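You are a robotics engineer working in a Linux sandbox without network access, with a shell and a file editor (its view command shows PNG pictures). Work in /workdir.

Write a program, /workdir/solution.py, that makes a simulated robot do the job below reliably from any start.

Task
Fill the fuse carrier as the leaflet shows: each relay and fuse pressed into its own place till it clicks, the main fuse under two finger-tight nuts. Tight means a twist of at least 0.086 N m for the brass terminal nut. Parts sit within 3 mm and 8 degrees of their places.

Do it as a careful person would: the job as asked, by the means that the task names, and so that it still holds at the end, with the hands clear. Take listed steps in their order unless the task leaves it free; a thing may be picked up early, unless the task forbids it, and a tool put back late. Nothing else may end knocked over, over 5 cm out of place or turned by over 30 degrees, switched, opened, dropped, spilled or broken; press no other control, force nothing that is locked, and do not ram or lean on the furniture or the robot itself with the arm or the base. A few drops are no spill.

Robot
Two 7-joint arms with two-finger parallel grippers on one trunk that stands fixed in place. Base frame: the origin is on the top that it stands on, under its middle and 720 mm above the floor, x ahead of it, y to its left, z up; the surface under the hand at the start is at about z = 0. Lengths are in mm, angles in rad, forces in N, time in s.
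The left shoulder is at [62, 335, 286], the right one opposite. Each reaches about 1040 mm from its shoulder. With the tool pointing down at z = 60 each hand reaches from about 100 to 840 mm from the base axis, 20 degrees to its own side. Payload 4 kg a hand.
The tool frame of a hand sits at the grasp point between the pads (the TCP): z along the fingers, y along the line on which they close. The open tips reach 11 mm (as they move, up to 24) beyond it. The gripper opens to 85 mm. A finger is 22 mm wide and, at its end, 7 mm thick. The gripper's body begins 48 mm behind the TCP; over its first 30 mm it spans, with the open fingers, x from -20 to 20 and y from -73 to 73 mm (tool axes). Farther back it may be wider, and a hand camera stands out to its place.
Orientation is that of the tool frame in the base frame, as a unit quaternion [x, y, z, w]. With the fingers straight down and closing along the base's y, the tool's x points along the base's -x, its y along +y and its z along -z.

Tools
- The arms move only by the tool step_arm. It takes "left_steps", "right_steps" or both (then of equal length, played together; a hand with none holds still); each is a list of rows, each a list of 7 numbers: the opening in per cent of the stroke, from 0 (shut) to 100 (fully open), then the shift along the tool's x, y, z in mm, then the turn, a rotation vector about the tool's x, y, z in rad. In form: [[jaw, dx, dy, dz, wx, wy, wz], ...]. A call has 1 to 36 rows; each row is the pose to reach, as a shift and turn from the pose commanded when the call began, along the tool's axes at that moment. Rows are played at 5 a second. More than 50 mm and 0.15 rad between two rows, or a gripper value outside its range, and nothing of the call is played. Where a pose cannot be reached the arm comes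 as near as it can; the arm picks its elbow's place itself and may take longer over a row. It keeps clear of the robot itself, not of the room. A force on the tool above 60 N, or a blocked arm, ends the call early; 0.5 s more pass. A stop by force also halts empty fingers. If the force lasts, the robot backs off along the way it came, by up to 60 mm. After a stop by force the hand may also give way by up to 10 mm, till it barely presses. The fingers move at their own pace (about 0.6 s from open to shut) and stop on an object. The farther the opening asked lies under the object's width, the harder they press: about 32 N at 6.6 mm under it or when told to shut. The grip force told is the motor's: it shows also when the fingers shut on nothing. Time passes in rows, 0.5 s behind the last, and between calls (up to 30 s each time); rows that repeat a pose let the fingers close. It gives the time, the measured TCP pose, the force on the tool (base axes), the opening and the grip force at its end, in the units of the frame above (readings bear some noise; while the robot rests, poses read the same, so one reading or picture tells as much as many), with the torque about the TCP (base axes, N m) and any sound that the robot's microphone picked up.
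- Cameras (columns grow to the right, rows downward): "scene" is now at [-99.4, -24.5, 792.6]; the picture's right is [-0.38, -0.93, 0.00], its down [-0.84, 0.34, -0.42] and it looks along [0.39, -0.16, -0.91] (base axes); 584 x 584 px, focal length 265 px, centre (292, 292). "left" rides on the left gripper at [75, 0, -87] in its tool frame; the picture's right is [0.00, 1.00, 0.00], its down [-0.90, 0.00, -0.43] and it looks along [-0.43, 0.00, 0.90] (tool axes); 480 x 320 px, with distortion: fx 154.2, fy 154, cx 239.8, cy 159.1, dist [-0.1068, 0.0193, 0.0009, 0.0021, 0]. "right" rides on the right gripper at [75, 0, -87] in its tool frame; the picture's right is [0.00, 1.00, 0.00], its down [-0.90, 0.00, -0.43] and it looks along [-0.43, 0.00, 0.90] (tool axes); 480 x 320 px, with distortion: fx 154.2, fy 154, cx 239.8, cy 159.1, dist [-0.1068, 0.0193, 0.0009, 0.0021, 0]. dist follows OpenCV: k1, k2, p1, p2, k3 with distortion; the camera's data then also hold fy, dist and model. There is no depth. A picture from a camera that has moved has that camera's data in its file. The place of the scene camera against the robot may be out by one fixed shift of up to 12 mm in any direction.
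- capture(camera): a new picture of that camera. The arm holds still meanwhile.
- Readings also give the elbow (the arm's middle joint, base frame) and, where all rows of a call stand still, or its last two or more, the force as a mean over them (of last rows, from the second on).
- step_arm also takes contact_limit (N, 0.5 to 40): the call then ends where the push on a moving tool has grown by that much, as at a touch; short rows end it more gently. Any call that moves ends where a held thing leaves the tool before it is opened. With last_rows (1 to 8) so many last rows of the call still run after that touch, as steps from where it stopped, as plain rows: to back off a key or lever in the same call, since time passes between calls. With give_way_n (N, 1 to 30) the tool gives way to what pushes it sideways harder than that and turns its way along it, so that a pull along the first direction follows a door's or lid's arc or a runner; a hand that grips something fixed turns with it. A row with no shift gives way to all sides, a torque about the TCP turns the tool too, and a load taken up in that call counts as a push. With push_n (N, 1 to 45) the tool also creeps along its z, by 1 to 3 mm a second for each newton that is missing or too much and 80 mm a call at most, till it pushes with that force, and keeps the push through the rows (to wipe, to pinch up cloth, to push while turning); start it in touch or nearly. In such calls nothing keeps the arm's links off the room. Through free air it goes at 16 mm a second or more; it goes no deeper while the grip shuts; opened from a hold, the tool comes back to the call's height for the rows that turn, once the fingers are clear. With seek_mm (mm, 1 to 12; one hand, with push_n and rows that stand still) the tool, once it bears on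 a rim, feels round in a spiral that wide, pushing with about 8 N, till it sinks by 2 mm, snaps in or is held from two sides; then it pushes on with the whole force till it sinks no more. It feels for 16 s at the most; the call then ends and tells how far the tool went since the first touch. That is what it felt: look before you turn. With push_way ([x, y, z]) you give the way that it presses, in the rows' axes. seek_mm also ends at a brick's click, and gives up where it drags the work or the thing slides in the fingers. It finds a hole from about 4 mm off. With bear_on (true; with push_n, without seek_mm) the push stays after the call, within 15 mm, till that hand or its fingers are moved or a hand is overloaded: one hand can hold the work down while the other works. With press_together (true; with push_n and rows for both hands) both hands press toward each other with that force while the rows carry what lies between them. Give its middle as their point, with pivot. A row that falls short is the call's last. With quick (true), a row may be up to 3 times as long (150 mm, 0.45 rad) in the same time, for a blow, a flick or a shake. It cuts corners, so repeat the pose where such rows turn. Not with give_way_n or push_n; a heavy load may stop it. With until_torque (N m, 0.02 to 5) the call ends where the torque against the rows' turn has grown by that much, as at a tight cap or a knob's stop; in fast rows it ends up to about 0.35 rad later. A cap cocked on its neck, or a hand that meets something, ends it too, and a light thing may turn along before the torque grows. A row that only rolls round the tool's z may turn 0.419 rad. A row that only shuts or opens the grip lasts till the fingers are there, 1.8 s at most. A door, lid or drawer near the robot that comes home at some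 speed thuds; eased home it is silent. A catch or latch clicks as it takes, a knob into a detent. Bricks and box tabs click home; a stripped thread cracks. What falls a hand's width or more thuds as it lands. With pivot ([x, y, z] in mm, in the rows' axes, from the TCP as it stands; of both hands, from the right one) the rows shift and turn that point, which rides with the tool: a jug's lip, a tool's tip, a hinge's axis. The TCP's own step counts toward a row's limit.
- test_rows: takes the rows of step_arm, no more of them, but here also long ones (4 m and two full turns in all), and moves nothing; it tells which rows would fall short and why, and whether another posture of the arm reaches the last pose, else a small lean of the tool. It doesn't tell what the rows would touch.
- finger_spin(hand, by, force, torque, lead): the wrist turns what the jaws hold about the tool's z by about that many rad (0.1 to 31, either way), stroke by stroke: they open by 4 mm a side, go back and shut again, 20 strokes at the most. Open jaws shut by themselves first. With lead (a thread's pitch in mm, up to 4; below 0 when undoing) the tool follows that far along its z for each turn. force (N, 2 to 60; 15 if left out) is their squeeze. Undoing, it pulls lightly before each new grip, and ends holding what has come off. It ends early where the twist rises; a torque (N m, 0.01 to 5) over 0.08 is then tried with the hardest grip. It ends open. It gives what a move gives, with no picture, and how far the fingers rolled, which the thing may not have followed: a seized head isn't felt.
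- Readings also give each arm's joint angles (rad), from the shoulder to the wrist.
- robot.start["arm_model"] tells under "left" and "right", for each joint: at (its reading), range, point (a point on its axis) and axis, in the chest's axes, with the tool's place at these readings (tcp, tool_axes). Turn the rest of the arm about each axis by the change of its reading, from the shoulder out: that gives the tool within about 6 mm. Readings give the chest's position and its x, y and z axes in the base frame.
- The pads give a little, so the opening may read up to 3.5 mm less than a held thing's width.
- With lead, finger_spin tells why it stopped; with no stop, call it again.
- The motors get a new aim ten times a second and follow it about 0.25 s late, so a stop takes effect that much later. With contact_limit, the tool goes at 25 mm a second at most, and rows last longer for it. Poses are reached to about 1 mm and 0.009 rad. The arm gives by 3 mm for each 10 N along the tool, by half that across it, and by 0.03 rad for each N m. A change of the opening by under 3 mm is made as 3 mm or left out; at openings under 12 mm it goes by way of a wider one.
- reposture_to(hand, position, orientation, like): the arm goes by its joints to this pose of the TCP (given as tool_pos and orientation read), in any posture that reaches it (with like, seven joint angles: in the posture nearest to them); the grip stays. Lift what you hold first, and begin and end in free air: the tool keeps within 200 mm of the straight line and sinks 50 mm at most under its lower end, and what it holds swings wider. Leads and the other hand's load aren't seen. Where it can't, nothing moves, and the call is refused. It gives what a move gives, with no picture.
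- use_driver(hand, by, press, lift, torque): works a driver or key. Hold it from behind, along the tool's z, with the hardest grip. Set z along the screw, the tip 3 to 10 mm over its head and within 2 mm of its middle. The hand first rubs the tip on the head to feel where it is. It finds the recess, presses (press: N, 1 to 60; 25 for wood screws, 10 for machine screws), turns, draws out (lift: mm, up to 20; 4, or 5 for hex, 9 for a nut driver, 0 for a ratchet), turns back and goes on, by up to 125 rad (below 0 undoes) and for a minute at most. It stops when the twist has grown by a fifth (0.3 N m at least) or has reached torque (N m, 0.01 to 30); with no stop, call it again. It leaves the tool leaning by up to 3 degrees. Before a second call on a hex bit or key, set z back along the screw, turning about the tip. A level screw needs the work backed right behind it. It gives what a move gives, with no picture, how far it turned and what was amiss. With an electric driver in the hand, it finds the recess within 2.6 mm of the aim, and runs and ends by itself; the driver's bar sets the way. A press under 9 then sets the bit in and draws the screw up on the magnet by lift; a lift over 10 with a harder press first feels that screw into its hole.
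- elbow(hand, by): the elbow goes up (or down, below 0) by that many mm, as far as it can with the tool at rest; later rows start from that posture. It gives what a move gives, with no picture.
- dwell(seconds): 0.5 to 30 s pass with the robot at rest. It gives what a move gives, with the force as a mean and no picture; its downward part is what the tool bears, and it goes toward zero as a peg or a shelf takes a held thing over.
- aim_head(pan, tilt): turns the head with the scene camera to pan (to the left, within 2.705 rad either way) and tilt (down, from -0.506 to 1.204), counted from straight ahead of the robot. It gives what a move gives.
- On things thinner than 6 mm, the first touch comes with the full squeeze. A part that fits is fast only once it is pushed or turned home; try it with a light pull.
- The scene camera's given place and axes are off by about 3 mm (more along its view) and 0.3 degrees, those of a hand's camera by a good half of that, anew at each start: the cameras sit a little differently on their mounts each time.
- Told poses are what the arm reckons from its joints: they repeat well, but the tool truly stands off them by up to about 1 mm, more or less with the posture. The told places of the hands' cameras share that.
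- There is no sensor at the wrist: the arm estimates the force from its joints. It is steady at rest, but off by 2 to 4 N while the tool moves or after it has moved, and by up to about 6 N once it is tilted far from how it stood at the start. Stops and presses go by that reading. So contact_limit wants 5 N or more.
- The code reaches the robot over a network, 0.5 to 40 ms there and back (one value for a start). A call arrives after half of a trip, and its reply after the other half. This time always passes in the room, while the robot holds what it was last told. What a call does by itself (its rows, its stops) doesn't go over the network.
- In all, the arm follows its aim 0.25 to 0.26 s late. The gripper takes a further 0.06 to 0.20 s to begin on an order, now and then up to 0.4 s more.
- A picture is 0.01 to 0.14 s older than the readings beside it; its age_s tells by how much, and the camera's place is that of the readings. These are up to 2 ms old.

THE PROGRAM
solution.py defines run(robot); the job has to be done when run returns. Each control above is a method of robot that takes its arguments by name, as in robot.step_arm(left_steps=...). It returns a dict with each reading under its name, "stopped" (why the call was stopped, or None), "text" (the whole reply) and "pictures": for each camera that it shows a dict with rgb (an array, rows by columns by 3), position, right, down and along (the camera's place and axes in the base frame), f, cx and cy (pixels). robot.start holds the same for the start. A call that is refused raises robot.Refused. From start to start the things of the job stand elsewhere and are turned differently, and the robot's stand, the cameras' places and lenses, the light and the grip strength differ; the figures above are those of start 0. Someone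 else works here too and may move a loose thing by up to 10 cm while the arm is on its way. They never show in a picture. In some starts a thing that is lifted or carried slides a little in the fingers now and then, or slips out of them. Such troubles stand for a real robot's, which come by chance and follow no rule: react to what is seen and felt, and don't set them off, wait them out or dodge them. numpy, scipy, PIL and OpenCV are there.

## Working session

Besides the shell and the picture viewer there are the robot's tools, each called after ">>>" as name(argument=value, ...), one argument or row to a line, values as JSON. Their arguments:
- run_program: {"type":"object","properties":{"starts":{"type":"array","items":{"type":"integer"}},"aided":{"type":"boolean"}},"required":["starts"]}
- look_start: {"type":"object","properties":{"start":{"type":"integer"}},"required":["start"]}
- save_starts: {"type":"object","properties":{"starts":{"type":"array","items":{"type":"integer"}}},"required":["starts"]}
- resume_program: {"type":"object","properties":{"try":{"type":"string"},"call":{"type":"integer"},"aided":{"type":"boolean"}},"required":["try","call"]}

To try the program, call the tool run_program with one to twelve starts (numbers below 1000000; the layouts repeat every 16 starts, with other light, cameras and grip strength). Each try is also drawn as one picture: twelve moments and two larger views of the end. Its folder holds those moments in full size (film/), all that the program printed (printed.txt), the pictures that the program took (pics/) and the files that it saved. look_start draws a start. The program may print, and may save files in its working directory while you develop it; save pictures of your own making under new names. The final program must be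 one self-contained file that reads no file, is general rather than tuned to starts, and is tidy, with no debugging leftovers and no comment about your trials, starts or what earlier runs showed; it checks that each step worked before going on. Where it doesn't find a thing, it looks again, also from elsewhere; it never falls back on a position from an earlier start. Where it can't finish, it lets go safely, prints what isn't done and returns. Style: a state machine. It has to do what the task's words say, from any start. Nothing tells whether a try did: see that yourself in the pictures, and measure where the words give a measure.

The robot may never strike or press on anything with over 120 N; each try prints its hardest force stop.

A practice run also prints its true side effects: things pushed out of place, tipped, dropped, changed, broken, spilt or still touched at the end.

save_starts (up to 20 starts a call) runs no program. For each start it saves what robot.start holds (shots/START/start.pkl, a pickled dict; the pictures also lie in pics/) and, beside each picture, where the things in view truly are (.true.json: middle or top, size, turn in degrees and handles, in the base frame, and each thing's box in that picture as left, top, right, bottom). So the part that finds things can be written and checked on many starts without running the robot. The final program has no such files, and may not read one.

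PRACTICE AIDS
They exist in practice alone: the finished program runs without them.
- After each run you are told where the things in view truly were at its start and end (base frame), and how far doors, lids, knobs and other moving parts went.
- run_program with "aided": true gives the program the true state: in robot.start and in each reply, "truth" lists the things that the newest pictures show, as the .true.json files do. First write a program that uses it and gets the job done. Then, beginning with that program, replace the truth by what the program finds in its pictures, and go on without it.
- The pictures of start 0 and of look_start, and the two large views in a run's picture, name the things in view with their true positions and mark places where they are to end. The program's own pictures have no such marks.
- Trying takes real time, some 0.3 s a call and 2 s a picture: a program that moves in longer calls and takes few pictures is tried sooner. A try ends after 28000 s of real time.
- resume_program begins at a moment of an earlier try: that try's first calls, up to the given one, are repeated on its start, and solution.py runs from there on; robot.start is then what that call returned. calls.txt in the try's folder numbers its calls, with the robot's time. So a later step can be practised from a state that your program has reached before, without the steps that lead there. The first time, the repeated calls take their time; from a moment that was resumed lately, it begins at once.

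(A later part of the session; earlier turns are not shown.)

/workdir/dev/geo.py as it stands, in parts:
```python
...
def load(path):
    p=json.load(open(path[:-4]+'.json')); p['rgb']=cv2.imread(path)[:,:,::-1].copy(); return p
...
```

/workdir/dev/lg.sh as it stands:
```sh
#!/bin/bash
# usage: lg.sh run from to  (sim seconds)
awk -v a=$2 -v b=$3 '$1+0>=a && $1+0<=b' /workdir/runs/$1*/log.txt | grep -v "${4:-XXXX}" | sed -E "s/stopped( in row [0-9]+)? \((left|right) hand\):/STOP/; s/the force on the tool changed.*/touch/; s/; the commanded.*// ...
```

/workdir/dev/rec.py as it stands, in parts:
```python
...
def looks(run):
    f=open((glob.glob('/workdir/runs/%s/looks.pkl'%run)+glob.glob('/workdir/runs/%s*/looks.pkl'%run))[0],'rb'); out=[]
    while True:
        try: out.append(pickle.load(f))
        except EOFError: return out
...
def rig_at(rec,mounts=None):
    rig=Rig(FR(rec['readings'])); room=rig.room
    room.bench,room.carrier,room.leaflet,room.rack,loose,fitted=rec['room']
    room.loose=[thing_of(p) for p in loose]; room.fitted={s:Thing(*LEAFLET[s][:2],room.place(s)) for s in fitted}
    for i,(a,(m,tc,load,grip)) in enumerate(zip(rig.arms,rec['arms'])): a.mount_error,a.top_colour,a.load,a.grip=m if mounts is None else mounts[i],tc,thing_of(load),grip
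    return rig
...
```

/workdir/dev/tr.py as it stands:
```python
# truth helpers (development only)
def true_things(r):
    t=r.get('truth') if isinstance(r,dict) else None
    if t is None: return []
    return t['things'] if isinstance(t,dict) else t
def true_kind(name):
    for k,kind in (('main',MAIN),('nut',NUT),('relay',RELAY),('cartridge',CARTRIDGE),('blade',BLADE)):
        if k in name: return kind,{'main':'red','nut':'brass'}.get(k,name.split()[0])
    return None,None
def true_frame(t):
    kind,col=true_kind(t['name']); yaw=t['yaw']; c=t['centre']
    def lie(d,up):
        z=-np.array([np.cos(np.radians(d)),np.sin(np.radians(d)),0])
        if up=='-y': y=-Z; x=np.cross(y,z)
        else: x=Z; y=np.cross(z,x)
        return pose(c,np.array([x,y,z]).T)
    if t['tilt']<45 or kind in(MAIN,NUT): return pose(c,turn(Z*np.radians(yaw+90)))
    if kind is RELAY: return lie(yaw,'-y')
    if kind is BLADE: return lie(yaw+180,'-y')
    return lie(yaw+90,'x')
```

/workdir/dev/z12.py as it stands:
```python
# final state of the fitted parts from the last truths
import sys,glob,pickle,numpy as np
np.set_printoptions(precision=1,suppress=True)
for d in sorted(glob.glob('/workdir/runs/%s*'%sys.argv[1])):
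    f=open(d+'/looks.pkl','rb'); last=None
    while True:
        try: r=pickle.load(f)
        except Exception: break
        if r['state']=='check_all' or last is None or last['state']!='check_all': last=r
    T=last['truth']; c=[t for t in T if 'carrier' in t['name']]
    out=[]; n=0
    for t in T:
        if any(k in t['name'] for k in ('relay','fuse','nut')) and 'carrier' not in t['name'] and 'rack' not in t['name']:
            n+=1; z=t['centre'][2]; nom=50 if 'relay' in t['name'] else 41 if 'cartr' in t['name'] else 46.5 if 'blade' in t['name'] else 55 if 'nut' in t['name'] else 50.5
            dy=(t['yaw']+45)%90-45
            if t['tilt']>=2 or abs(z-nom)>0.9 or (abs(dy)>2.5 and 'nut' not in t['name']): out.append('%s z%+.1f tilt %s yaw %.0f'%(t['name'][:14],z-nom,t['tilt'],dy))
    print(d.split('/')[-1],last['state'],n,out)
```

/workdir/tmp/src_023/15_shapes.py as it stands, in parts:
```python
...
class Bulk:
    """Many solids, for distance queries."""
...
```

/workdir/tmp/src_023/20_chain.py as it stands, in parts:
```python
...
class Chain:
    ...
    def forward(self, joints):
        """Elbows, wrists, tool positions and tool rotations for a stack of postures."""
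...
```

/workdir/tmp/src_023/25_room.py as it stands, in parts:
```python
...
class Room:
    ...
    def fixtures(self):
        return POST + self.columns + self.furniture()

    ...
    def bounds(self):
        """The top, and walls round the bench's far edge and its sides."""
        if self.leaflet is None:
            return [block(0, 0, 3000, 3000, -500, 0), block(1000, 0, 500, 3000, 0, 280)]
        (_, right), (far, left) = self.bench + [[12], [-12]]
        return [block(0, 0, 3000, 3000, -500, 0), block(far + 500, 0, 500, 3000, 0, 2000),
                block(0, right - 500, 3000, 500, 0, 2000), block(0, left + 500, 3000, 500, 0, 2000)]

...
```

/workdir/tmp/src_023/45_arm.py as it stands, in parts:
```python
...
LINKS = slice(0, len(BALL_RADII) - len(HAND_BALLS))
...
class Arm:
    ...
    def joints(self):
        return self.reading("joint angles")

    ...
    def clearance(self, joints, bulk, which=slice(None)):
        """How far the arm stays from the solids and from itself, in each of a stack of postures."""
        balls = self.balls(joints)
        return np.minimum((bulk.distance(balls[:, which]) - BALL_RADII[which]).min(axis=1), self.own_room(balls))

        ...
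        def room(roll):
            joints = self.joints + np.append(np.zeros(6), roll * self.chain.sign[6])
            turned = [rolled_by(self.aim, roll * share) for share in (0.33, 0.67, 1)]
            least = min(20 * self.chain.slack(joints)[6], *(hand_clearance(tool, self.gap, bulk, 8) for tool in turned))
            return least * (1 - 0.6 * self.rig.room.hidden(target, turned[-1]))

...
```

```bash
cd /workdir; python3 dev/z12.py 023 | cut -c1-200; grep -n "TROUBLE" runs/023_start51/log.txt | head -4 | cut -c1-200; t=$(grep -m1 "TROUBLE" runs/023_start51/log.txt | awk '{print int($1)}'); W=210 dev/lg.sh 023_start51 $((t-45)) $((t+30))
```

```text
023_start51 check_all 16 ['black relay z+1.0 tilt 5 yaw 0', 'yellow cartrid z+1.0 tilt 0 yaw 0', 'yellow blade f z-41.5 tilt 90 yaw 14']
023_start58 check_all 16 ['grey relay z+0.0 tilt 3 yaw 0']
023_start59 check_all 16 ['black relay z+0.0 tilt 2 yaw 0', 'yellow blade f z+1.5 tilt 0 yaw 0']
023_start61 check_all 16 ['grey relay z+0.0 tilt 3 yaw 0', 'blue relay z+0.0 tilt 3 yaw 0']
023_start62 check_all 16 []
023_start63 check_all 16 []
023_start64 check_all 16 []
023_start65 check_all 16 ['grey relay z+0.0 tilt 2 yaw 0']
023_start66 check_all 16 ['grey relay z+0.0 tilt 2 yaw 0']
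023_start68 check_all 16 []
023_start69 check_all 16 []
023_start70 check_all 16 ['grey relay z-31.0 tilt 0 yaw 0', 'green cartridg z+0.0 tilt 2 yaw 0']
631: 886.8 TROUBLE the right arm ended 298 mm from its aim: stopped (right hand): the arm was blocked; the commanded pose is now the measured one
638: 888.0 TROUBLE the right arm ended 229 mm from its aim: stopped (right hand): the arm was blocked (upper arm on something outside); the commanded pose is now the measured one
644: 895.1 TROUBLE the right arm ended 305 mm from its aim: stopped (right hand): the arm was blocked (upper arm on something outside); the commanded pose is now the measured one
650: 898.9 TROUBLE the right arm ended 338 mm from its aim: stopped (right hand): the arm was blocked (upper arm on something outside); the commanded pose is now the measured one
 845.4 #443 R r 0 [181. 317.1 96.5] gap 33.5 F [-0.3 -0.8 -0.6] j7 -1.59 span 2.18 off 0.01 dt 7.0
 847.1 #444 s r 3 [181.3 317. 96.5] gap 85.2 F [-0.4 -0.9 -0.5] j7 -1.59
 847.1 #445 look 50 right
 849.1 #446 s r 7 [181.3 317.3 97. ] gap 85.2 F [-0.5 -1.1 0. ] j7 -1.23
 849.1 #447 look 51 right
 849.1 examine pink cartridge fuse [180. 317.6 6. ] -> pink cartridge fuse m0.84 at [179.3 317.1 6. ] z[0.94, -0.35, 0.0] | err [-1.7 0.1 0. ] yaw 69.0 tilt 90
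 849.1 STATE pick step 7 cpu 45
 851.4 #448 s r 2 [181.3 317.3 97. ] gap 27.9 F [-0.3 -1. 0.1] j7 -1.23
 852.8 #449 R r 0 [280.8 306.3 141.4] gap 27.9 F [-1.9 0.7 -0.1] j7 -1.47 span 0.24 off 0.01 dt 1.4
 853.9 #450 R r 0 [179.9 316.5 96.5] gap 27.9 F [-1.7 -1.3 1.2] j7 -1.60 span 0.14 off 0.02 dt 1.1
 857.4 #451 s r 13 cl8 [173.9 318.9 27.3] gap 27.9 F [-1.5 -2.7 1.7] j7 -1.59
 859.4 #452 s r 3 [173.9 318.9 27.3] gap 14.0 F [-1.4 -2.7 1.7] j7 -1.59
 860.9 #453 s r 5 cl12 [175.3 319. 42.2] gap 14.0 F [-1.8 -1.1 0.5] j7 -1.59
 862.2 #454 s r 4 [180.7 316. 97.5] gap 14.0 F [-1.6 0.1 -0.2] j7 -1.60
 862.2 STATE carry step 7 right cpu 46
 862.2 grasp w 14.0 tip [-3.1 0. -8. ] z [-1.0, -0.0, -0.1] y [-0.0, 1.0, 0.0] False
 862.2 STATE hand_over step 7 right cpu 46
 866.1 #455 R r 0 [396.5 220.6 242.7] gap 14.0 F [0. -2.7 1.2] j7 -2.25 span 0.86 off 0.00 dt 3.9
 868.4 #456 R r 0 [414.9 -79.8 156.5] gap 14.0 F [1.6 -2.2 3.1] j7 -2.57 span 0.60 off 0.01 dt 2.3
 870.0 #457 R r 0 [402.5 -93.5 108.4] gap 14.0 F [3.2 -2.8 4.1] j7 -2.71 span 0.34 off 0.01 dt 1.6
 871.1 #458 s l 2 [217.9 574.6 415.7] gap 25.6 F [-0.8 -0.2 -0.2] j7 -2.50
 874.0 #459 R l 0 [446.3 25.2 288.3] gap 25.6 F [-2.4 -3.3 0.3] j7 -1.97 span 0.88 off 0.00 dt 2.9
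 876.0 #460 R l 0 [343.6 -109.6 199.3] gap 25.6 F [-2.2 -2.3 -0.6] j7 -1.85 span 0.20 off 0.00 dt 2.0
 876.0 #461 look 52 right
 876.0 #462 look 53 left
 876.0 grip moved [-0. 0. 0.2] turned [-0. 0.1 0. ] pink cartridge fuse m0.84 at [390.8 -76.2 115.7] z[-0.47, -0.33, 0.82] | err [0.8 0.8 -1.3] yaw -161.0 tilt 35 x[0.41, -0.9, -0.13]
 880.7 #463 s l 13 cl8 [375.4 -86.8 142. ] gap 25.6 F [-2.3 -3.3 -0.3] j7 -1.89
 882.0 #464 s l 3 [375.5 -87.3 142.1] gap 12.0 F [-2. -4.1 -0.5] j7 -1.89
 883.3 #465 s r 3 [402.1 -93.6 108.1] gap 24.8 F [2.9 -2.4 3.7] j7 -2.70
 884.6 #466 s r 4 [427.1 -159.8 104.6] gap 24.8 F [2.9 -2.4 3.5] j7 -2.76
 884.6 #467 look 54 left
 884.6 #468 look 55 right
 884.6 grip moved [-0. 0. 0.1] turned [-0. -0. -0.] pink cartridge fuse m0.84 at [390.9 -76.5 115.6] z[-0.47, -0.33, 0.82] | err [0.9 0.5 -1.4] yaw -161.0 tilt 35 x[0.41, -0.9, -0.13]
 884.6 STATE carry step 7 left cpu 47
 884.6 grasp w 12.0 tip [0. -0.1 8.1] z [-0.0, -0.0, -1.0] y [1.0, -0.0, -0.0] False
 884.6 STATE line_up step 7 left cpu 47
 884.6 grasp w 12.0 tip [0. -0.1 8.1] z [-0.0, -0.0, -1.0] y [1.0, -0.0, -0.0] False
 886.8 #469 R r 0 [429.5 -218. 128.6] gap 24.8 F [4.1 -2.5 4.1] j7 -2.72 span 0.17 off 0.70 dt 2.2 the right upper arm leant on something, up to 26 N stops so far: 1 STOP the arm was blocked
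 886.8 TROUBLE the right arm ended 298 mm from its aim: STOP the arm was blocked
 886.8 STATE recover step 7 left cpu 47
 886.8 STATE carry step 7 left cpu 47
 886.8 grasp w 12.0 tip [0. -0.1 8.1] z [-0.0, -0.0, -1.0] y [1.0, -0.0, -0.0] False
 886.8 STATE line_up step 7 left cpu 47
 886.8 grasp w 12.0 tip [0. -0.1 8.1] z [-0.0, -0.0, -1.0] y [1.0, -0.0, -0.0] False
 888.0 #470 R r 0 [427.5 -217.8 128.1] gap 24.8 F [3.2 -2.3 3.6] j7 -2.71 span 0.02 off 0.55 dt 1.2 the right upper arm leant on something, up to 58 N hardest press of base, trunk or arm so far: 55 N stops so f
 888.0 TROUBLE the right arm ended 229 mm from its aim: STOP the arm was blocked (upper arm on something outside)
 888.0 STATE recover step 7 left cpu 47
 888.0 STATE carry step 7 left cpu 47
 888.0 grasp w 12.0 tip [0. -0.1 8.1] z [-0.0, -0.0, -1.0] y [1.0, -0.0, -0.0] False
 888.0 STATE park step 7 left cpu 47
 895.1 #471 R r 0 [422.3 -218.8 126.5] gap 24.8 F [3.3 -2.4 2.9] j7 -2.70 span 0.04 off 0.86 dt 7.1 the right upper arm leant on something, up to 62 N hardest press of base, trunk or arm so far: 59 N stops so f
 895.1 TROUBLE the right arm ended 305 mm from its aim: STOP the arm was blocked (upper arm on something outside)
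 895.1 STATE recover step 7 left cpu 53
 895.1 STATE carry step 7 left cpu 53
 895.1 grasp w 12.0 tip [0. -0.1 8.1] z [-0.0, -0.0, -1.0] y [1.0, -0.0, -0.0] False
 895.1 STATE park step 7 left cpu 53
 898.9 #472 R r 0 [419.8 -218.4 128.6] gap 24.8 F [3.9 -3.6 2.4] j7 -2.69 span 0.02 off 0.84 dt 3.8 the right upper arm leant on something, up to 51 N hardest press of base, trunk or arm so far: 59 N stops so f
 898.9 TROUBLE the right arm ended 338 mm from its aim: STOP the arm was blocked (upper arm on something outside)
 898.9 STATE recover step 7 left cpu 56
 898.9 STATE carry step 7 left cpu 56
 898.9 grasp w 12.0 tip [0. -0.1 8.1] z [-0.0, -0.0, -1.0] y [1.0, -0.0, -0.0] False
 898.9 STATE park step 7 left cpu 56
 903.0 #473 R r 0 [413.9 -217.2 129.3] gap 24.8 F [2.7 -1.9 2.7] j7 -2.68 span 0.03 off 0.75 dt 4.1 the right upper arm leant on something, up to 84 N hardest press of base, trunk or arm so far: 80 N stops so f
 903.0 TROUBLE the right arm ended 305 mm from its aim: STOP the arm was blocked (upper arm on something outside)
 903.0 STATE recover step 7 left cpu 59
 903.0 STATE carry step 7 left cpu 59
 903.0 grasp w 12.0 tip [0. -0.1 8.1] z [-0.0, -0.0, -1.0] y [1.0, -0.0, -0.0] False
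 903.0 STATE park step 7 left cpu 59
 906.6 #474 R r 0 [410.2 -216.4 131.1] gap 24.8 F [1.6 -2. 3. ] j7 -2.67 span 0.03 off 0.79 dt 3.6 the right upper arm leant on something, up to 59 N hardest press of base, trunk or arm so far: 80 N stops so fa
 906.6 TROUBLE the right arm ended 316 mm from its aim: STOP the arm was blocked (upper arm on something outside)
 906.6 STATE recover step 7 left cpu 61
 906.6 STATE carry step 7 left cpu 61
 906.6 grasp w 12.0 tip [0. -0.1 8.1] z [-0.0, -0.0, -1.0] y [1.0, -0.0, -0.0] False
 906.6 STATE park step 7 left cpu 61
 910.1 #475 R r 0 [407.9 -216.3 131.6] gap 24.8 F [1.9 -3.5 4. ] j7 -2.66 span 0.01 off 0.60 dt 3.5 the right upper arm leant on something, up to 59 N hardest press of base, trunk or arm so far: 80 N stops so f
 910.1 TROUBLE the right arm ended 220 mm from its aim: STOP the arm was blocked (upper arm on something outside)
 910.1 STATE recover step 7 left cpu 64
 910.1 STATE carry step 7 left cpu 64
 910.1 grasp w 12.0 tip [0. -0.1 8.1] z [-0.0, -0.0, -1.0] y [1.0, -0.0, -0.0] False
 910.1 STATE park step 7 left cpu 64
 913.8 #476 R r 0 [405. -218.7 132.5] gap 24.8 F [3.1 -2.5 2.8] j7 -2.65 span 0.02 off 0.74 dt 3.7 the right upper arm leant on something, up to 52 N hardest press of base, trunk or arm so far: 80 N stops so fa
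 913.8 TROUBLE the right arm ended 299 mm from its aim: STOP the arm was blocked (upper arm on something outside)
 913.8 STATE recover step 7 left cpu 66
 913.8 STATE carry step 7 left cpu 66
 913.8 grasp w 12.0 tip [0. -0.1 8.1] z [-0.0, -0.0, -1.0] y [1.0, -0.0, -0.0] False
 913.8 STATE park step 7 left cpu 66
```

```bash
cd /workdir; cat > tmp/a.py <<'E'
exec(open('/workdir/dev/rec.py').read())
import ast
L=looks('023_start51'); rig=rig_at(L[55]); room=rig.room; arm=rig.arms[1]
print('bench',room.bench.ravel(),'carrier',room.carrier[:3,3],'leaflet',room.leaflet[:3,3])
B=Bulk(room.bounds()+room.fixtures())
for l in open('runs/023_start51/joints.txt'):
    p=l.split(';')
    if p[1]=='right' and 455<=int(p[0])<=490:
        for tag,q in (('at',p[3]),('aim',p[4])):
            if tag=='aim' and int(p[0]) not in(469,470): continue
            q=np.array(ast.literal_eval(q)); e,w,t,_=arm.chain.forward(q); print(p[0],tag,q.round(2).tolist(),'elbow',e[0],'wrist',w[0],'clr %.0f'%arm.clearance(q,B,LINKS)[0])
E
python3 tmp/a.py | cut -c1-170 | head -24; grep -c "blocked" runs/02[03]*/log.txt | grep -v ":0"; grep -l "leant" runs/0[12]*/log.txt
```

```text
bench [-237.5 -824.8  997.5  805.2] carrier [272.5 126.2  42. ] leaflet [481.   50.2   0. ]
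455 at [0.53, 0.94, -0.11, 1.14, -1.02, 1.38, -2.25] elbow [ 350.5 -157.8  536.9] wrist [570.8   8.2 386.2] clr 46
456 at [-0.04, 0.95, -0.0, 1.74, -1.02, 1.5, -2.57] elbow [ 402.7 -344.   529.7] wrist [ 539.8 -348.5  246.8] clr 47
457 at [-0.13, 1.29, -0.03, 1.68, -1.08, 1.68, -2.71] elbow [ 461.  -383.   402.1] wrist [ 515.  -381.5   92.4] clr 40
469 at [-0.39, 1.2, -0.06, 1.54, -0.83, 1.73, -2.72] elbow [ 423.8 -477.1  438. ] wrist [ 543.8 -504.7  148.7] clr 57
469 aim [-1.08, 0.77, -0.49, 1.49, -0.14, 1.5, -2.59] elbow [ 196.  -585.4  591.6] wrist [ 427.3 -707.6  417.2] clr 45
470 at [-0.39, 1.2, -0.07, 1.54, -0.81, 1.73, -2.71] elbow [ 423.7 -477.1  438.1] wrist [ 546.2 -502.3  149.6] clr 57
470 aim [-0.94, 1.0, -0.3, 1.44, -0.4, 1.62, -2.64] elbow [ 268.8 -613.8  516.1] wrist [ 458.  -715.9  286.7] clr 45
471 at [-0.39, 1.2, -0.09, 1.52, -0.77, 1.72, -2.7] elbow [ 422.5 -477.5  440.7] wrist [ 552.  -498.7  155. ] clr 57
472 at [-0.39, 1.19, -0.11, 1.52, -0.76, 1.72, -2.69] elbow [ 421.7 -477.2  442.8] wrist [ 554.3 -495.7  158.3] clr 56
473 at [-0.39, 1.18, -0.13, 1.52, -0.72, 1.71, -2.68] elbow [ 420.3 -477.5  445.8] wrist [ 557.3 -489.6  163.2] clr 56
474 at [-0.39, 1.18, -0.15, 1.52, -0.7, 1.71, -2.67] elbow [ 419.7 -477.3  447.2] wrist [ 560.6 -484.6  166.2] clr 56
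475 at [-0.39, 1.18, -0.16, 1.52, -0.69, 1.71, -2.66] elbow [ 419.4 -477.2  448.1] wrist [ 561.5 -482.7  167.7] clr 55
476 at [-0.39, 1.17, -0.17, 1.52, -0.67, 1.7, -2.65] elbow [ 417.7 -477.3  451.7] wrist [ 563.3 -481.5  173. ] clr 55
477 at [-0.39, 1.17, -0.18, 1.52, -0.65, 1.7, -2.64] elbow [ 417.3 -477.2  452.5] wrist [ 564.8 -479.2  174.9] clr 55
478 at [-0.39, 1.16, -0.19, 1.52, -0.62, 1.69, -2.64] elbow [ 416.3 -477.2  454.6] wrist [ 565.5 -476.1  177.9] clr 55
479 at [-0.39, 1.16, -0.21, 1.51, -0.59, 1.68, -2.63] elbow [ 415.7 -477.1  456. ] wrist [ 570.  -470.   182.2] clr 54
480 at [-0.39, 1.16, -0.22, 1.52, -0.58, 1.68, -2.61] elbow [ 415.4 -476.9  456.9] wrist [ 569.4 -468.1  182.9] clr 54
481 at [-0.4, 1.16, -0.23, 1.52, -0.56, 1.67, -2.6] elbow [ 414.7 -477.5  457.8] wrist [ 569.5 -465.6  184.4] clr 54
482 at [-0.4, 1.15, -0.26, 1.51, -0.52, 1.66, -2.6] elbow [ 414.1 -477.3  459.3] wrist [ 575.3 -458.3  190.1] clr 54
483 at [-0.4, 1.14, -0.26, 1.51, -0.52, 1.67, -2.59] elbow [ 412.3 -477.4  462.7] wrist [ 575.2 -460.   194.3] clr 54
runs/023_start51/log.txt:186
runs/018_start25/log.txt
runs/023_start51/log.txt
```

View /workdir/runs/023_start51/film.png

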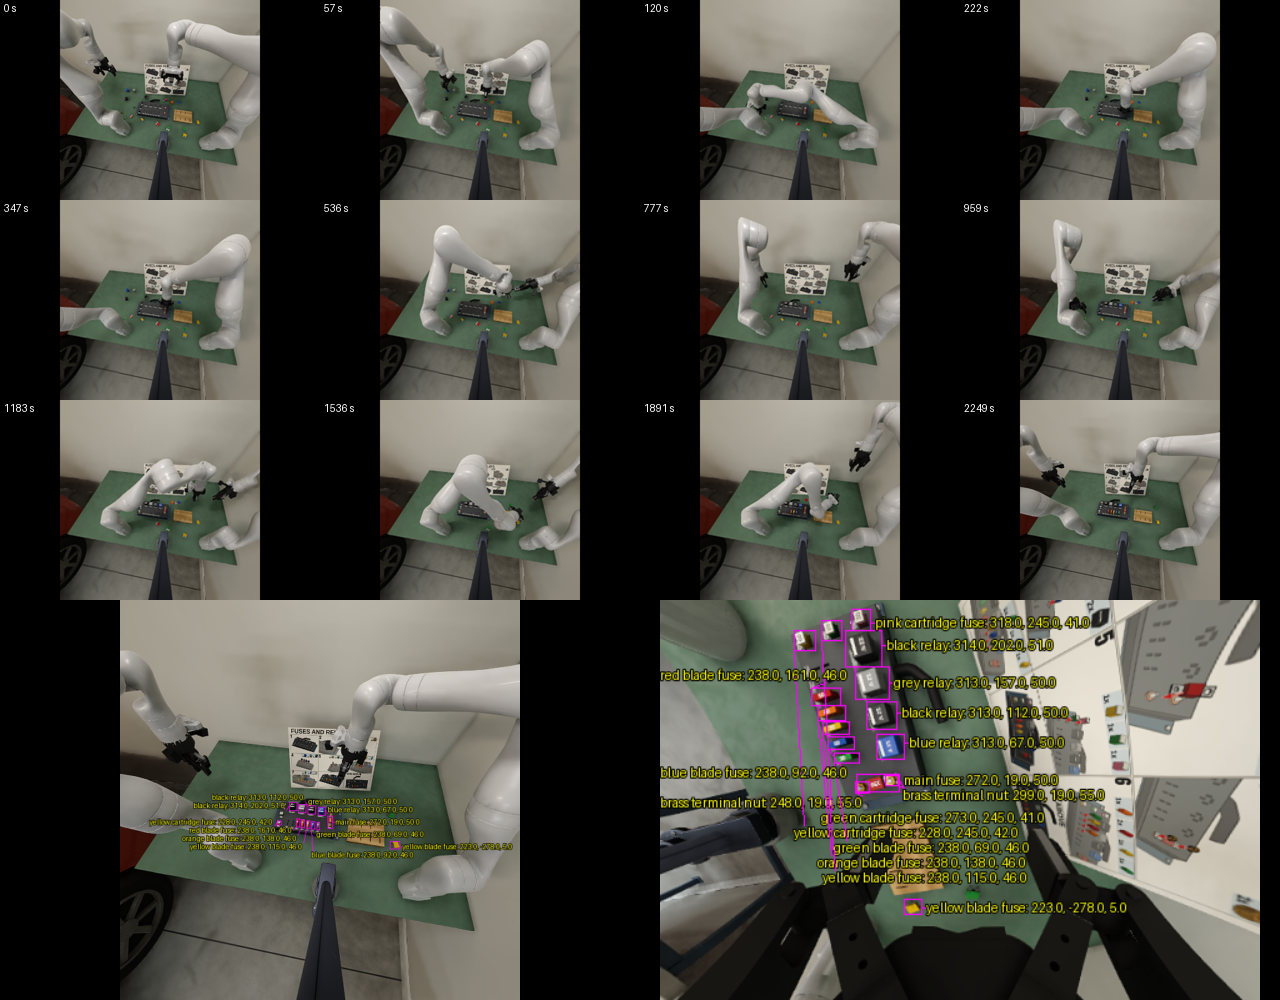

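```bash
cd /workdir; cat src/35_furniture.py | sed -n 1,110p; grep -n "def greenness" -A6 src/*.py; ls shots | wc -l; ls shots | tr '\n' ' '; cat dev/ld.py
```

```text
# ---------------------------------------------------------------- finding the bench, carrier, leaflet and rack

def find_bench(view):
    """Outline of the green bench top as lowest and highest x and y."""
    xs, ys = np.arange(-300, 1000, 5.0), np.arange(-1200, 1200, 5.0)
    green = (greenness(view.sample(view.rgb, level_grid(pose(), xs, ys))) > 0.06).astype(np.uint8)
    green = cv2.morphologyEx(green, cv2.MORPH_OPEN, np.ones((9, 9), np.uint8))
    rows, columns = np.nonzero(green)
    if len(rows) < 5000:
        return None
    return np.array([[xs[rows.min()], ys[columns.min()]], [xs[rows.max()], ys[columns.max()]]])


def foreign(view, grid):
    """For points in space: 1 where the picture shows something else than the top, -1 on it, 0 where hidden."""
    return (1 - 2 * ramp(greenness(view.sample(view.rgb, grid)), 0.03, 0.1)) * view.shows(grid).astype(np.float32)


def best_match(frames, xs, ys, template_xs, template_ys, score_map):
    """The frame and score of the best match over some level frames; score_map rates all shifts on a grid."""
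    best = (-np.inf, None)
    for frame in frames:
        score = score_map(level_grid(frame, xs, ys))
        i, j = np.unravel_index(score.argmax(), score.shape)
        if score[i, j] > best[0]:
            best = (score[i, j], frame @ pose((xs[i] - template_xs[0], ys[j] - template_ys[0], 0)))
    return best


def find_carrier(view, bench):
    """The carrier's frame from afar: a slab with two rows of white labels."""
    step = 3.0
    x, y = np.arange(-90, 90.1, step), np.arange(-177, 177.1, step)
    slab = np.outer(soft_box(x, 70, 3), soft_box(y, 148, 6)).astype(np.float32)
    labels = sum(np.outer(soft_box(x - at, 4, 3), soft_box(y - 10, 80, 4)) for at in (17, -59))
    labels = labels[8:-8, 16:-16].astype(np.float32)

    def score_map(grid):
        blue = view.sample(view.rgb, grid)[8:-8, 16:-16, 2]
        return (cv2.matchTemplate(foreign(view, grid), slab, cv2.TM_CCOEFF_NORMED)
                + cv2.matchTemplate(blue, labels, cv2.TM_CCOEFF_NORMED))

    frames = [pose(Z * CARRIER_HEIGHT, turn(Z * yaw)) for yaw in np.radians(np.arange(-24, 25, 3))]
    score, frame = best_match(frames, np.arange(0, bench[1, 0] - 100, step), np.arange(*bench[:, 1], step),
                              x, y, score_map)
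    return frame if score > 0.9 else None


def find_leaflet(view, room):
    """The leaflet's frame: a big pale sheet with the green top before it and on both sides."""
    sheet = level_grid(SHEET_SLOPE, np.arange(3, 200, 10.0), np.arange(-205, 206, 10.0)).reshape(1, -1, 3)
    sides = level_grid(SHEET_SLOPE, np.arange(3, 200, 10.0), (-245, -235, -225, -215, 215, 225, 235, 245))
    before = level_grid(SHEET_SLOPE, np.arange(-37, 0, 10.0), np.arange(-245, 246, 10.0))
    around = np.hstack([sides.reshape(1, -1, 3), before.reshape(1, -1, 3)])

    def frame_at(place):
        return pose((place[0], place[1], 0), turn(Z * place[2]))

    def score(place):
        frame = frame_at(place)
        return (foreign(view, apply(frame, sheet)).sum() - foreign(view, apply(frame, around)).sum()) / sheet.shape[1]

    (_, right), (far, left) = room.bench
    starts = [(x, y, 0) for x in np.arange(room.carrier[0, 3] + 110, far - 120, 25)
              for y in np.arange(right + 260, left - 260, 40)]
    if not starts:
        return None
    place, top = climb(score, max(starts, key=score), (12, 20, 0.06), 4)
    return frame_at(place) if top > 0.5 else None


def wooden(rgb):
    red, green, blue = np.moveaxis(rgb + 1, -1, 0)
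    return (blue < 0.8 * red) & (blue > 0.15 * red) & (green > 0.6 * red) & (green < 0.92 * red)


def find_rack(views, carrier):
    """The rack's frame: the wooden block beside the carrier."""
    step = 1.0 if min(view.eye[2] for view in views) < 500 else 2.0
    x, y = np.arange(-70, 70.1, step), np.arange(-96, 96.1, step)
    inner = np.outer(soft_box(x, RACK.half[0], 1.5), soft_box(y, RACK.half[1], 1.5))
    template = ((2 * inner - 1) / inner.sum()).astype(np.float32)
    woods = [wooden(view.rgb).astype(np.float32) for view in views]

    def score_map(grid):
        seen = np.array([view.shows(grid) for view in views])
        wood = np.array([view.sample(image, grid) for view, image in zip(views, woods)])
        votes = (2 * np.where(seen, wood, 1).min(axis=0) - 1) * seen.any(axis=0)
        return cv2.matchTemplate(votes.astype(np.float32), template, cv2.TM_CCORR)

    level = moved(carrier, Z * (RACK_HEIGHT - CARRIER_HEIGHT))
    score, frame = best_match([level], np.arange(-220, 220, step), np.arange(-480, 480, step), x, y, score_map)
    if score < 0.25:
        return None
    frames = [twisted(frame, Z * yaw) for yaw in np.radians(np.arange(-12, 12.1, 1))]
    return best_match(frames, np.arange(-90, 90, step), np.arange(-116, 116, step), x, y, score_map)[1]


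def openings_in(view, carrier, reach):
    """The carrier's openings that a near picture shows, as points on the carrier and their pixels.

    The whole pattern is matched first, up to reach from where it is expected, then each opening on its own.
    """
    grey = view.rgb.mean(axis=2)
    x, y = np.arange(-62, 62.1), np.arange(-80, 135.1)
    pattern = sum(np.outer(soft_box(x - ox, hx, 1), soft_box(y - oy, hy, 1)) for ox, oy, hx, hy in OPENINGS[3:])
    pattern = (pattern - cv2.GaussianBlur(pattern, (0, 0), 4)).astype(np.float32)

    def score_map(grid):
        flat = view.sample(grey, grid) + 4
src/30_view.py:111:def greenness(rgb):
src/30_view.py-112-    return (rgb[..., 1] - np.maximum(rgb[..., 0], rgb[..., 2])) / (rgb[..., 1] + 8)
src/30_view.py-113-
src/30_view.py-114-
src/30_view.py-115-def climb(score, start, steps, rounds):
src/30_view.py-116-    """Pattern search for the greatest score; the steps are halved once in each round."""
src/30_view.py-117-    best, steps = np.array(start, float), np.array(steps, float)
16
0 1 10 11 12 13 14 15 2 3 4 5 6 7 8 9 import glob,pickle,time,json
def src(*pre): return ''.join(open(f).read() for f in sorted(glob.glob('/workdir/src/*.py')) if not pre or f.split('/')[-1][:2] in pre)
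exec(compile(src(),'/workdir/tmp/all.py','exec')); open('/workdir/tmp/all.py','w').write(src())
np.set_printoptions(precision=1,suppress=True,linewidth=190)
def save(n,im): cv2.imwrite('/workdir/tmp/'+n+'.png',np.clip(im,0,255).astype(np.uint8)[:,:,::-1])
def grid(ims,n):
    ims=list(ims)
    while len(ims)%n: ims.append(np.zeros_like(ims[0]))
    return np.vstack([np.hstack(ims[i:i+n]) for i in range(0,len(ims),n)])

exec(open('/workdir/dev/tr.py').read())
def start_of(s): return pickle.load(open(f'/workdir/shots/{s}/start.pkl','rb'))
def truth_of(s,cam): return json.load(open(f'/workdir/shots/{s}/pics/000_{cam}.true.json'))['things']
class FR:
    def __init__(s,st): s.start=st
def rig_of(s):
    st=start_of(s); rig=Rig(FR(st)); v=rig.view(st['pictures']['scene']); room=rig.room
    room.bench=find_bench(v); room.carrier=find_carrier(v,room.bench)
    room.leaflet=find_leaflet(v,room); room.rack=find_rack([v],room.carrier); return rig,st
def tinted(v,room):
    v.expect(room); g=(greenness(v.rgb)>0.06)&(v.bare>0); v.tints=Tints(v,np.median(v.rgb[g],axis=0)); return v
def outline(im,v,kind,frame,k=1,off=(0,0),col=(255,255,255)):
    for s in kind.solids:
        p=((v.project(apply(frame,s.corners()))+0.5-off)*k-0.5)*4
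        cv2.polylines(im,[cv2.convexHull(p.round().astype(np.int32))],True,col,1,cv2.LINE_AA,2)
def crop(v,kind,frame,label='',n=60,k=4,gain=0.7):
    c=v.project(frame[:3,3]).round().astype(int)-n//2
    im=patch(v.rgb,c,np.array((n,n))); im=cv2.resize(255*(im/255)**gain,None,fx=k,fy=k,interpolation=cv2.INTER_CUBIC).clip(0,255).astype(np.uint8)
    outline(im,v,kind,frame,k,c); cv2.putText(im,label,(2,12),0,.42,(255,255,0),1,cv2.LINE_AA); return im
```

>>> save_starts(
  starts=[51,1001,1002,1003,1004,1005,1006,1007,1008,1009,1010,1011,1012,1013,1014,1015,1016,1017,1018,1019],
)

```text
shots/51: start.pkl, pics/000_scene.true.json, pics/000_right.true.json, pics/000_left.true.json
shots/1001: start.pkl, pics/000_scene.true.json, pics/000_right.true.json, pics/000_left.true.json
shots/1002: start.pkl, pics/000_scene.true.json, pics/000_right.true.json, pics/000_left.true.json
shots/1003: start.pkl, pics/000_scene.true.json, pics/000_right.true.json, pics/000_left.true.json
shots/1004: start.pkl, pics/000_scene.true.json, pics/000_right.true.json, pics/000_left.true.json
shots/1005: start.pkl, pics/000_scene.true.json, pics/000_right.true.json, pics/000_left.true.json
shots/1006: start.pkl, pics/000_scene.true.json, pics/000_right.true.json, pics/000_left.true.json
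shots/1007: start.pkl, pics/000_scene.true.json, pics/000_right.true.json, pics/000_left.true.json
shots/1008: start.pkl, pics/000_scene.true.json, pics/000_right.true.json, pics/000_left.true.json
shots/1009: start.pkl, pics/000_scene.true.json, pics/000_right.true.json, pics/000_left.true.json
shots/1010: start.pkl, pics/000_scene.true.json, pics/000_right.true.json, pics/000_left.true.json
shots/1011: start.pkl, pics/000_scene.true.json, pics/000_right.true.json, pics/000_left.true.json
shots/1012: start.pkl, pics/000_scene.true.json, pics/000_right.true.json, pics/000_left.true.json
shots/1013: start.pkl, pics/000_scene.true.json, pics/000_right.true.json, pics/000_left.true.json
shots/1014: start.pkl, pics/000_scene.true.json, pics/000_right.true.json, pics/000_left.true.json
shots/1015: start.pkl, pics/000_scene.true.json, pics/000_right.true.json, pics/000_left.true.json
shots/1016: start.pkl, pics/000_scene.true.json, pics/000_right.true.json, pics/000_left.true.json
shots/1017: start.pkl, pics/000_scene.true.json, pics/000_right.true.json, pics/000_left.true.json
shots/1018: start.pkl, pics/000_scene.true.json, pics/000_right.true.json, pics/000_left.true.json
shots/1019: start.pkl, pics/000_scene.true.json, pics/000_right.true.json, pics/000_left.true.json
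```

```bash
cd /workdir; cat > tmp/a.py <<'E'
import glob,pickle,numpy as np
R=[]
for f in glob.glob('/workdir/runs/0[12]*/looks.pkl'):
    try:
        h=open(f,'rb'); r=None
        for _ in range(8): r=pickle.load(h)
    except Exception: pass
    if r and r.get('room') and r['room'][0] is not None:
        s=int(f.split('start')[1].split('/')[0]); R.append((s%16,s,tuple(np.round(r['room'][0].ravel()).astype(int).tolist()),tuple(np.round(r['room'][1][:2,3]).astype(int).tolist())))
last=None
for l in range(16): print(l,[r[3] for r in R if r[0]==l][:1],*sorted({(r[1],r[2]) for r in R if r[0]==l})[-4:])
E
python3 tmp/a.py; sed -n 1,110p src/30_view.py
```

```text
0 [(273, -174)] (16, (-47, -840, 733, 480)) (48, (-57, -855, 743, 490)) (64, (-59, -843, 741, 492))
1 [(223, 76)] (17, (-100, -590, 695, 745)) (33, (-100, -587, 685, 748)) (49, (-96, -590, 689, 740)) (65, (-102, -589, 693, 751))
2 [(273, -74)] (2, (-57, -746, 748, 594)) (18, (-55, -737, 740, 588)) (50, (-53, -742, 742, 593)) (66, (-55, -746, 745, 594))
3 [(273, 126)] (3, (-56, -534, 734, 801)) (19, (-56, -537, 744, 798)) (51, (-238, -825, 997, 805))
4 [(273, -274)] (20, (-53, -949, 742, 386)) (36, (-51, -946, 739, 389)) (52, (-51, -952, 744, 383)) (68, (-53, -970, 757, 390))
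5 [(272, -274)] (5, (-54, -943, 736, 387)) (21, (-49, -940, 741, 390)) (53, (-57, -958, 743, 387)) (69, (-58, -955, 747, 390))
6 [(273, -74)] (22, (-48, -746, 742, 594)) (38, (-55, -740, 750, 600)) (54, (-57, -740, 743, 600)) (70, (-52, -743, 743, 592))
7 [(223, -224)] (7, (-99, -898, 691, 442)) (23, (-104, -908, 696, 447)) (39, (-105, -899, 685, 436))
8 [(273, 26)] (72, (-47, -634, 738, 691)) (88, (-57, -646, 748, 694)) (104, (-52, -637, 738, 683)) (120, (-50, -640, 735, 685))
9 [(273, -24)] (25, (-57, -693, 743, 647)) (41, (-52, -690, 743, 650))
10 [(273, 126)] (26, (-52, -534, 748, 806)) (58, (-54, -538, 741, 792))
11 [(172, -24)] (27, (-151, -687, 639, 643)) (43, (-152, -693, 638, 642)) (59, (-150, -690, 645, 650))
12 [(222, -223)] (28, (-105, -886, 680, 434)) (44, (-101, -896, 689, 439))
13 [(273, 26)] (29, (-55, -637, 740, 698)) (61, (-56, -640, 744, 705))
14 [(273, -74)] (30, (-58, -746, 747, 594)) (62, (-54, -743, 741, 592))
15 [(272, -75)] (31, (-57, -744, 748, 601)) (47, (-57, -746, 748, 599)) (63, (-53, -733, 732, 592))
# ---------------------------------------------------------------- pictures

class View:
    """One picture with the place of its camera."""

    def __init__(self, picture, mount_error=np.eye(4)):
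        axes = np.array([picture["right"], picture["down"], picture["along"]], float).T
        self.told = pose(picture["position"], Rotation.from_matrix(axes).as_matrix())
        self.camera = self.told @ mount_error
        self.rgb = picture["rgb"].astype(np.float32)
        self.focal = np.array([picture["f"], picture.get("fy", picture["f"])], float)
        self.centre = np.array([picture["cx"], picture["cy"]], float)
        self.distortion = np.array(picture.get("dist", np.zeros(5)), float)
        self.free = np.ones(self.rgb.shape[:2], np.uint8)     # not hidden by the robot
        self.bare = self.free.copy()                          # nothing but the bench's top is expected
        self.rack = np.zeros_like(self.free)                  # the wooden rack is expected
        self.rack_top = self.rack.copy()                      # and surely its top
        self.tints = None

    @property
    def eye(self):
        return self.camera[:3, 3]

    def project(self, points, camera=None):
        camera = self.camera if camera is None else camera
        local = (np.asarray(points, float) - camera[:3, 3]) @ camera[:3, :3]
        depth = np.maximum(local[..., 2], 1e-3)
        x, y = np.clip(local[..., 0] / depth, -4, 4), np.clip(local[..., 1] / depth, -4, 4)
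        k1, k2, p1, p2, k3 = self.distortion
        r2 = x * x + y * y
        gain = 1 + r2 * (k1 + r2 * (k2 + r2 * k3))
        return self.centre + self.focal * np.stack([x * gain + 2 * p1 * x * y + p2 * (r2 + 2 * x * x),
                                                    y * gain + p1 * (r2 + 2 * y * y) + 2 * p2 * x * y], axis=-1)

    def hit(self, pixels, height):
        """Where the rays of pixels meet a level plane."""
        lens = np.array([[self.focal[0], 0, self.centre[0]], [0, self.focal[1], self.centre[1]], [0, 0, 1]])
        pixels = np.asarray(pixels, float)
        flat = cv2.undistortPointsIter(pixels.reshape(-1, 1, 2), lens, self.distortion, None, None, (3, 30, 1e-6))
        rays = np.c_[flat[:, 0], np.ones(len(flat))] @ self.camera[:3, :3].T
        points = self.eye + rays * ((height - self.eye[2]) / np.minimum(rays[:, 2:], -1e-3))
        return points.reshape(pixels.shape[:-1] + (3,))

    def scale(self, point):
        """Millimetres to a pixel at a point."""
        return np.linalg.norm(point - self.eye, axis=-1) / self.focal[0]

    def slant(self, point):
        """The angle from straight down at which a point is seen."""
        return np.arccos((self.eye[2] - point[..., 2]) / np.linalg.norm(self.eye - point, axis=-1))

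    def sample(self, image, points, smooth=cv2.INTER_LINEAR):
        """An image's values at a two-dimensional array of points in space."""
        pixels = self.project(points).astype(np.float32)
        return cv2.remap(image, pixels[..., 0], pixels[..., 1], smooth)

    def shows(self, points, mask=None):
        """Which points lie in the picture and aren't hidden."""
        points = np.asarray(points, float)
        pixels = self.project(points).round().astype(int)
        inside = ((pixels >= 0) & (pixels < self.free.shape[::-1])).all(axis=-1)
        inside &= (points - self.eye) @ self.camera[:3, 2] > 8
        pixels[~inside] = 0
        return inside & ((self.free if mask is None else mask)[pixels[..., 1], pixels[..., 0]] > 0)

    def cover(self, solids, margin):
        """The mask of the pixels that some solids take up."""
        mask = np.zeros_like(self.free)
        for solid in solids:
            corners = solid.corners(margin)
            low, high = np.split(corners, 2)
            cuts = np.linspace(0, 1, math.ceil(solid.half[2] / 25) + 2)[:, None, None]
            rings = low + cuts * (high - low)
            rings = rings[:, :, None] + np.arange(6)[:, None] / 6 * (np.roll(rings, 1, axis=1) - rings)[:, :, None]
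            rings = rings.reshape(len(cuts), -1, 3)
            ahead = (rings - self.eye) @ self.camera[:3, 2] > 8
            pixels = np.clip(self.project(rings), -3000, 3000).round().astype(np.int32)
            for i in range(len(cuts) - 1):
                outline = pixels[i:i + 2][ahead[i:i + 2]]
                if len(outline) > 2:
                    cv2.fillConvexPoly(mask, cv2.convexHull(outline), 1)
        return mask

    def expect(self, room, behind):
        """Notes where the bare top should show; behind are further solids that hide it, but no part."""
        height, width = self.free.shape
        pixels = np.stack(np.meshgrid(np.arange(2, width, 4), np.arange(2, height, 4)), axis=-1)
        on_top = room.on_bench(self.hit(pixels, 0), 8).astype(np.uint8)
        self.bare = cv2.resize(on_top, (width, height), interpolation=cv2.INTER_NEAREST)
        self.bare &= self.free & (1 - self.cover(room.furniture() + room.fitted_solids() + behind, 2.5))
        if room.rack is not None:
            self.rack = self.cover(placed([RACK], room.rack), 4)
            self.rack_top = self.cover([block(0, 0, *RACK.half[:2] - 6, 0, 0).placed(room.rack)], 0) & self.free
            self.rack_top &= 1 - self.cover(placed([HOUSING], room.carrier) + room.fitted_solids() + behind, 2.5)


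def level_grid(frame, xs, ys):
    """Points of a frame's xy plane; rows go with x, columns with y."""
    x, y = np.meshgrid(xs, ys, indexing="ij")
    return apply(frame, np.stack([x, y, np.zeros_like(x)], axis=-1))


def soft_box(offsets, half, blur):
    return 0.5 * (np.tanh((offsets + half) / blur) - np.tanh((offsets - half) / blur))


def ramp(values, low, high):
    return np.clip((values - low) / (high - low), 0, 1)
```

>>> save_starts(
  starts=[1020,1021,1022,1023,1024,1025,1026,1027,1028,1029,1030,1031,1032,1033,1034,1035,1036,1037,1038,1039],
)

```text
shots/1020: start.pkl, pics/000_scene.true.json, pics/000_right.true.json, pics/000_left.true.json
shots/1021: start.pkl, pics/000_scene.true.json, pics/000_right.true.json, pics/000_left.true.json
shots/1022: start.pkl, pics/000_scene.true.json, pics/000_right.true.json, pics/000_left.true.json
shots/1023: start.pkl, pics/000_scene.true.json, pics/000_right.true.json, pics/000_left.true.json
shots/1024: start.pkl, pics/000_scene.true.json, pics/000_right.true.json, pics/000_left.true.json
shots/1025: start.pkl, pics/000_scene.true.json, pics/000_right.true.json, pics/000_left.true.json
shots/1026: start.pkl, pics/000_scene.true.json, pics/000_right.true.json, pics/000_left.true.json
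shots/1027: start.pkl, pics/000_scene.true.json, pics/000_right.true.json, pics/000_left.true.json
shots/1028: start.pkl, pics/000_scene.true.json, pics/000_right.true.json, pics/000_left.true.json
shots/1029: start.pkl, pics/000_scene.true.json, pics/000_right.true.json, pics/000_left.true.json
shots/1030: start.pkl, pics/000_scene.true.json, pics/000_right.true.json, pics/000_left.true.json
shots/1031: start.pkl, pics/000_scene.true.json, pics/000_right.true.json, pics/000_left.true.json
shots/1032: start.pkl, pics/000_scene.true.json, pics/000_right.true.json, pics/000_left.true.json
shots/1033: start.pkl, pics/000_scene.true.json, pics/000_right.true.json, pics/000_left.true.json
shots/1034: start.pkl, pics/000_scene.true.json, pics/000_right.true.json, pics/000_left.true.json
shots/1035: start.pkl, pics/000_scene.true.json, pics/000_right.true.json, pics/000_left.true.json
shots/1036: start.pkl, pics/000_scene.true.json, pics/000_right.true.json, pics/000_left.true.json
shots/1037: start.pkl, pics/000_scene.true.json, pics/000_right.true.json, pics/000_left.true.json
shots/1038: start.pkl, pics/000_scene.true.json, pics/000_right.true.json, pics/000_left.true.json
shots/1039: start.pkl, pics/000_scene.true.json, pics/000_right.true.json, pics/000_left.true.json
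```

>>> save_starts(
  starts=[1040,1041,1042,1043,1044,1045,1046,1047,1048,1049,1050,1051,1052,1053,1054,1055,1056,1057,1058,1059],
)

```text
shots/1040: start.pkl, pics/000_scene.true.json, pics/000_right.true.json, pics/000_left.true.json
shots/1041: start.pkl, pics/000_scene.true.json, pics/000_right.true.json, pics/000_left.true.json
shots/1042: start.pkl, pics/000_scene.true.json, pics/000_right.true.json, pics/000_left.true.json
shots/1043: start.pkl, pics/000_scene.true.json, pics/000_right.true.json, pics/000_left.true.json
shots/1044: start.pkl, pics/000_scene.true.json, pics/000_right.true.json, pics/000_left.true.json
shots/1045: start.pkl, pics/000_scene.true.json, pics/000_right.true.json, pics/000_left.true.json
shots/1046: start.pkl, pics/000_scene.true.json, pics/000_right.true.json, pics/000_left.true.json
shots/1047: start.pkl, pics/000_scene.true.json, pics/000_right.true.json, pics/000_left.true.json
shots/1048: start.pkl, pics/000_scene.true.json, pics/000_right.true.json, pics/000_left.true.json
shots/1049: start.pkl, pics/000_scene.true.json, pics/000_right.true.json, pics/000_left.true.json
shots/1050: start.pkl, pics/000_scene.true.json, pics/000_right.true.json, pics/000_left.true.json
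shots/1051: start.pkl, pics/000_scene.true.json, pics/000_right.true.json, pics/000_left.true.json
shots/1052: start.pkl, pics/000_scene.true.json, pics/000_right.true.json, pics/000_left.true.json
shots/1053: start.pkl, pics/000_scene.true.json, pics/000_right.true.json, pics/000_left.true.json
shots/1054: start.pkl, pics/000_scene.true.json, pics/000_right.true.json, pics/000_left.true.json
shots/1055: start.pkl, pics/000_scene.true.json, pics/000_right.true.json, pics/000_left.true.json
shots/1056: start.pkl, pics/000_scene.true.json, pics/000_right.true.json, pics/000_left.true.json
shots/1057: start.pkl, pics/000_scene.true.json, pics/000_right.true.json, pics/000_left.true.json
shots/1058: start.pkl, pics/000_scene.true.json, pics/000_right.true.json, pics/000_left.true.json
shots/1059: start.pkl, pics/000_scene.true.json, pics/000_right.true.json, pics/000_left.true.json
```

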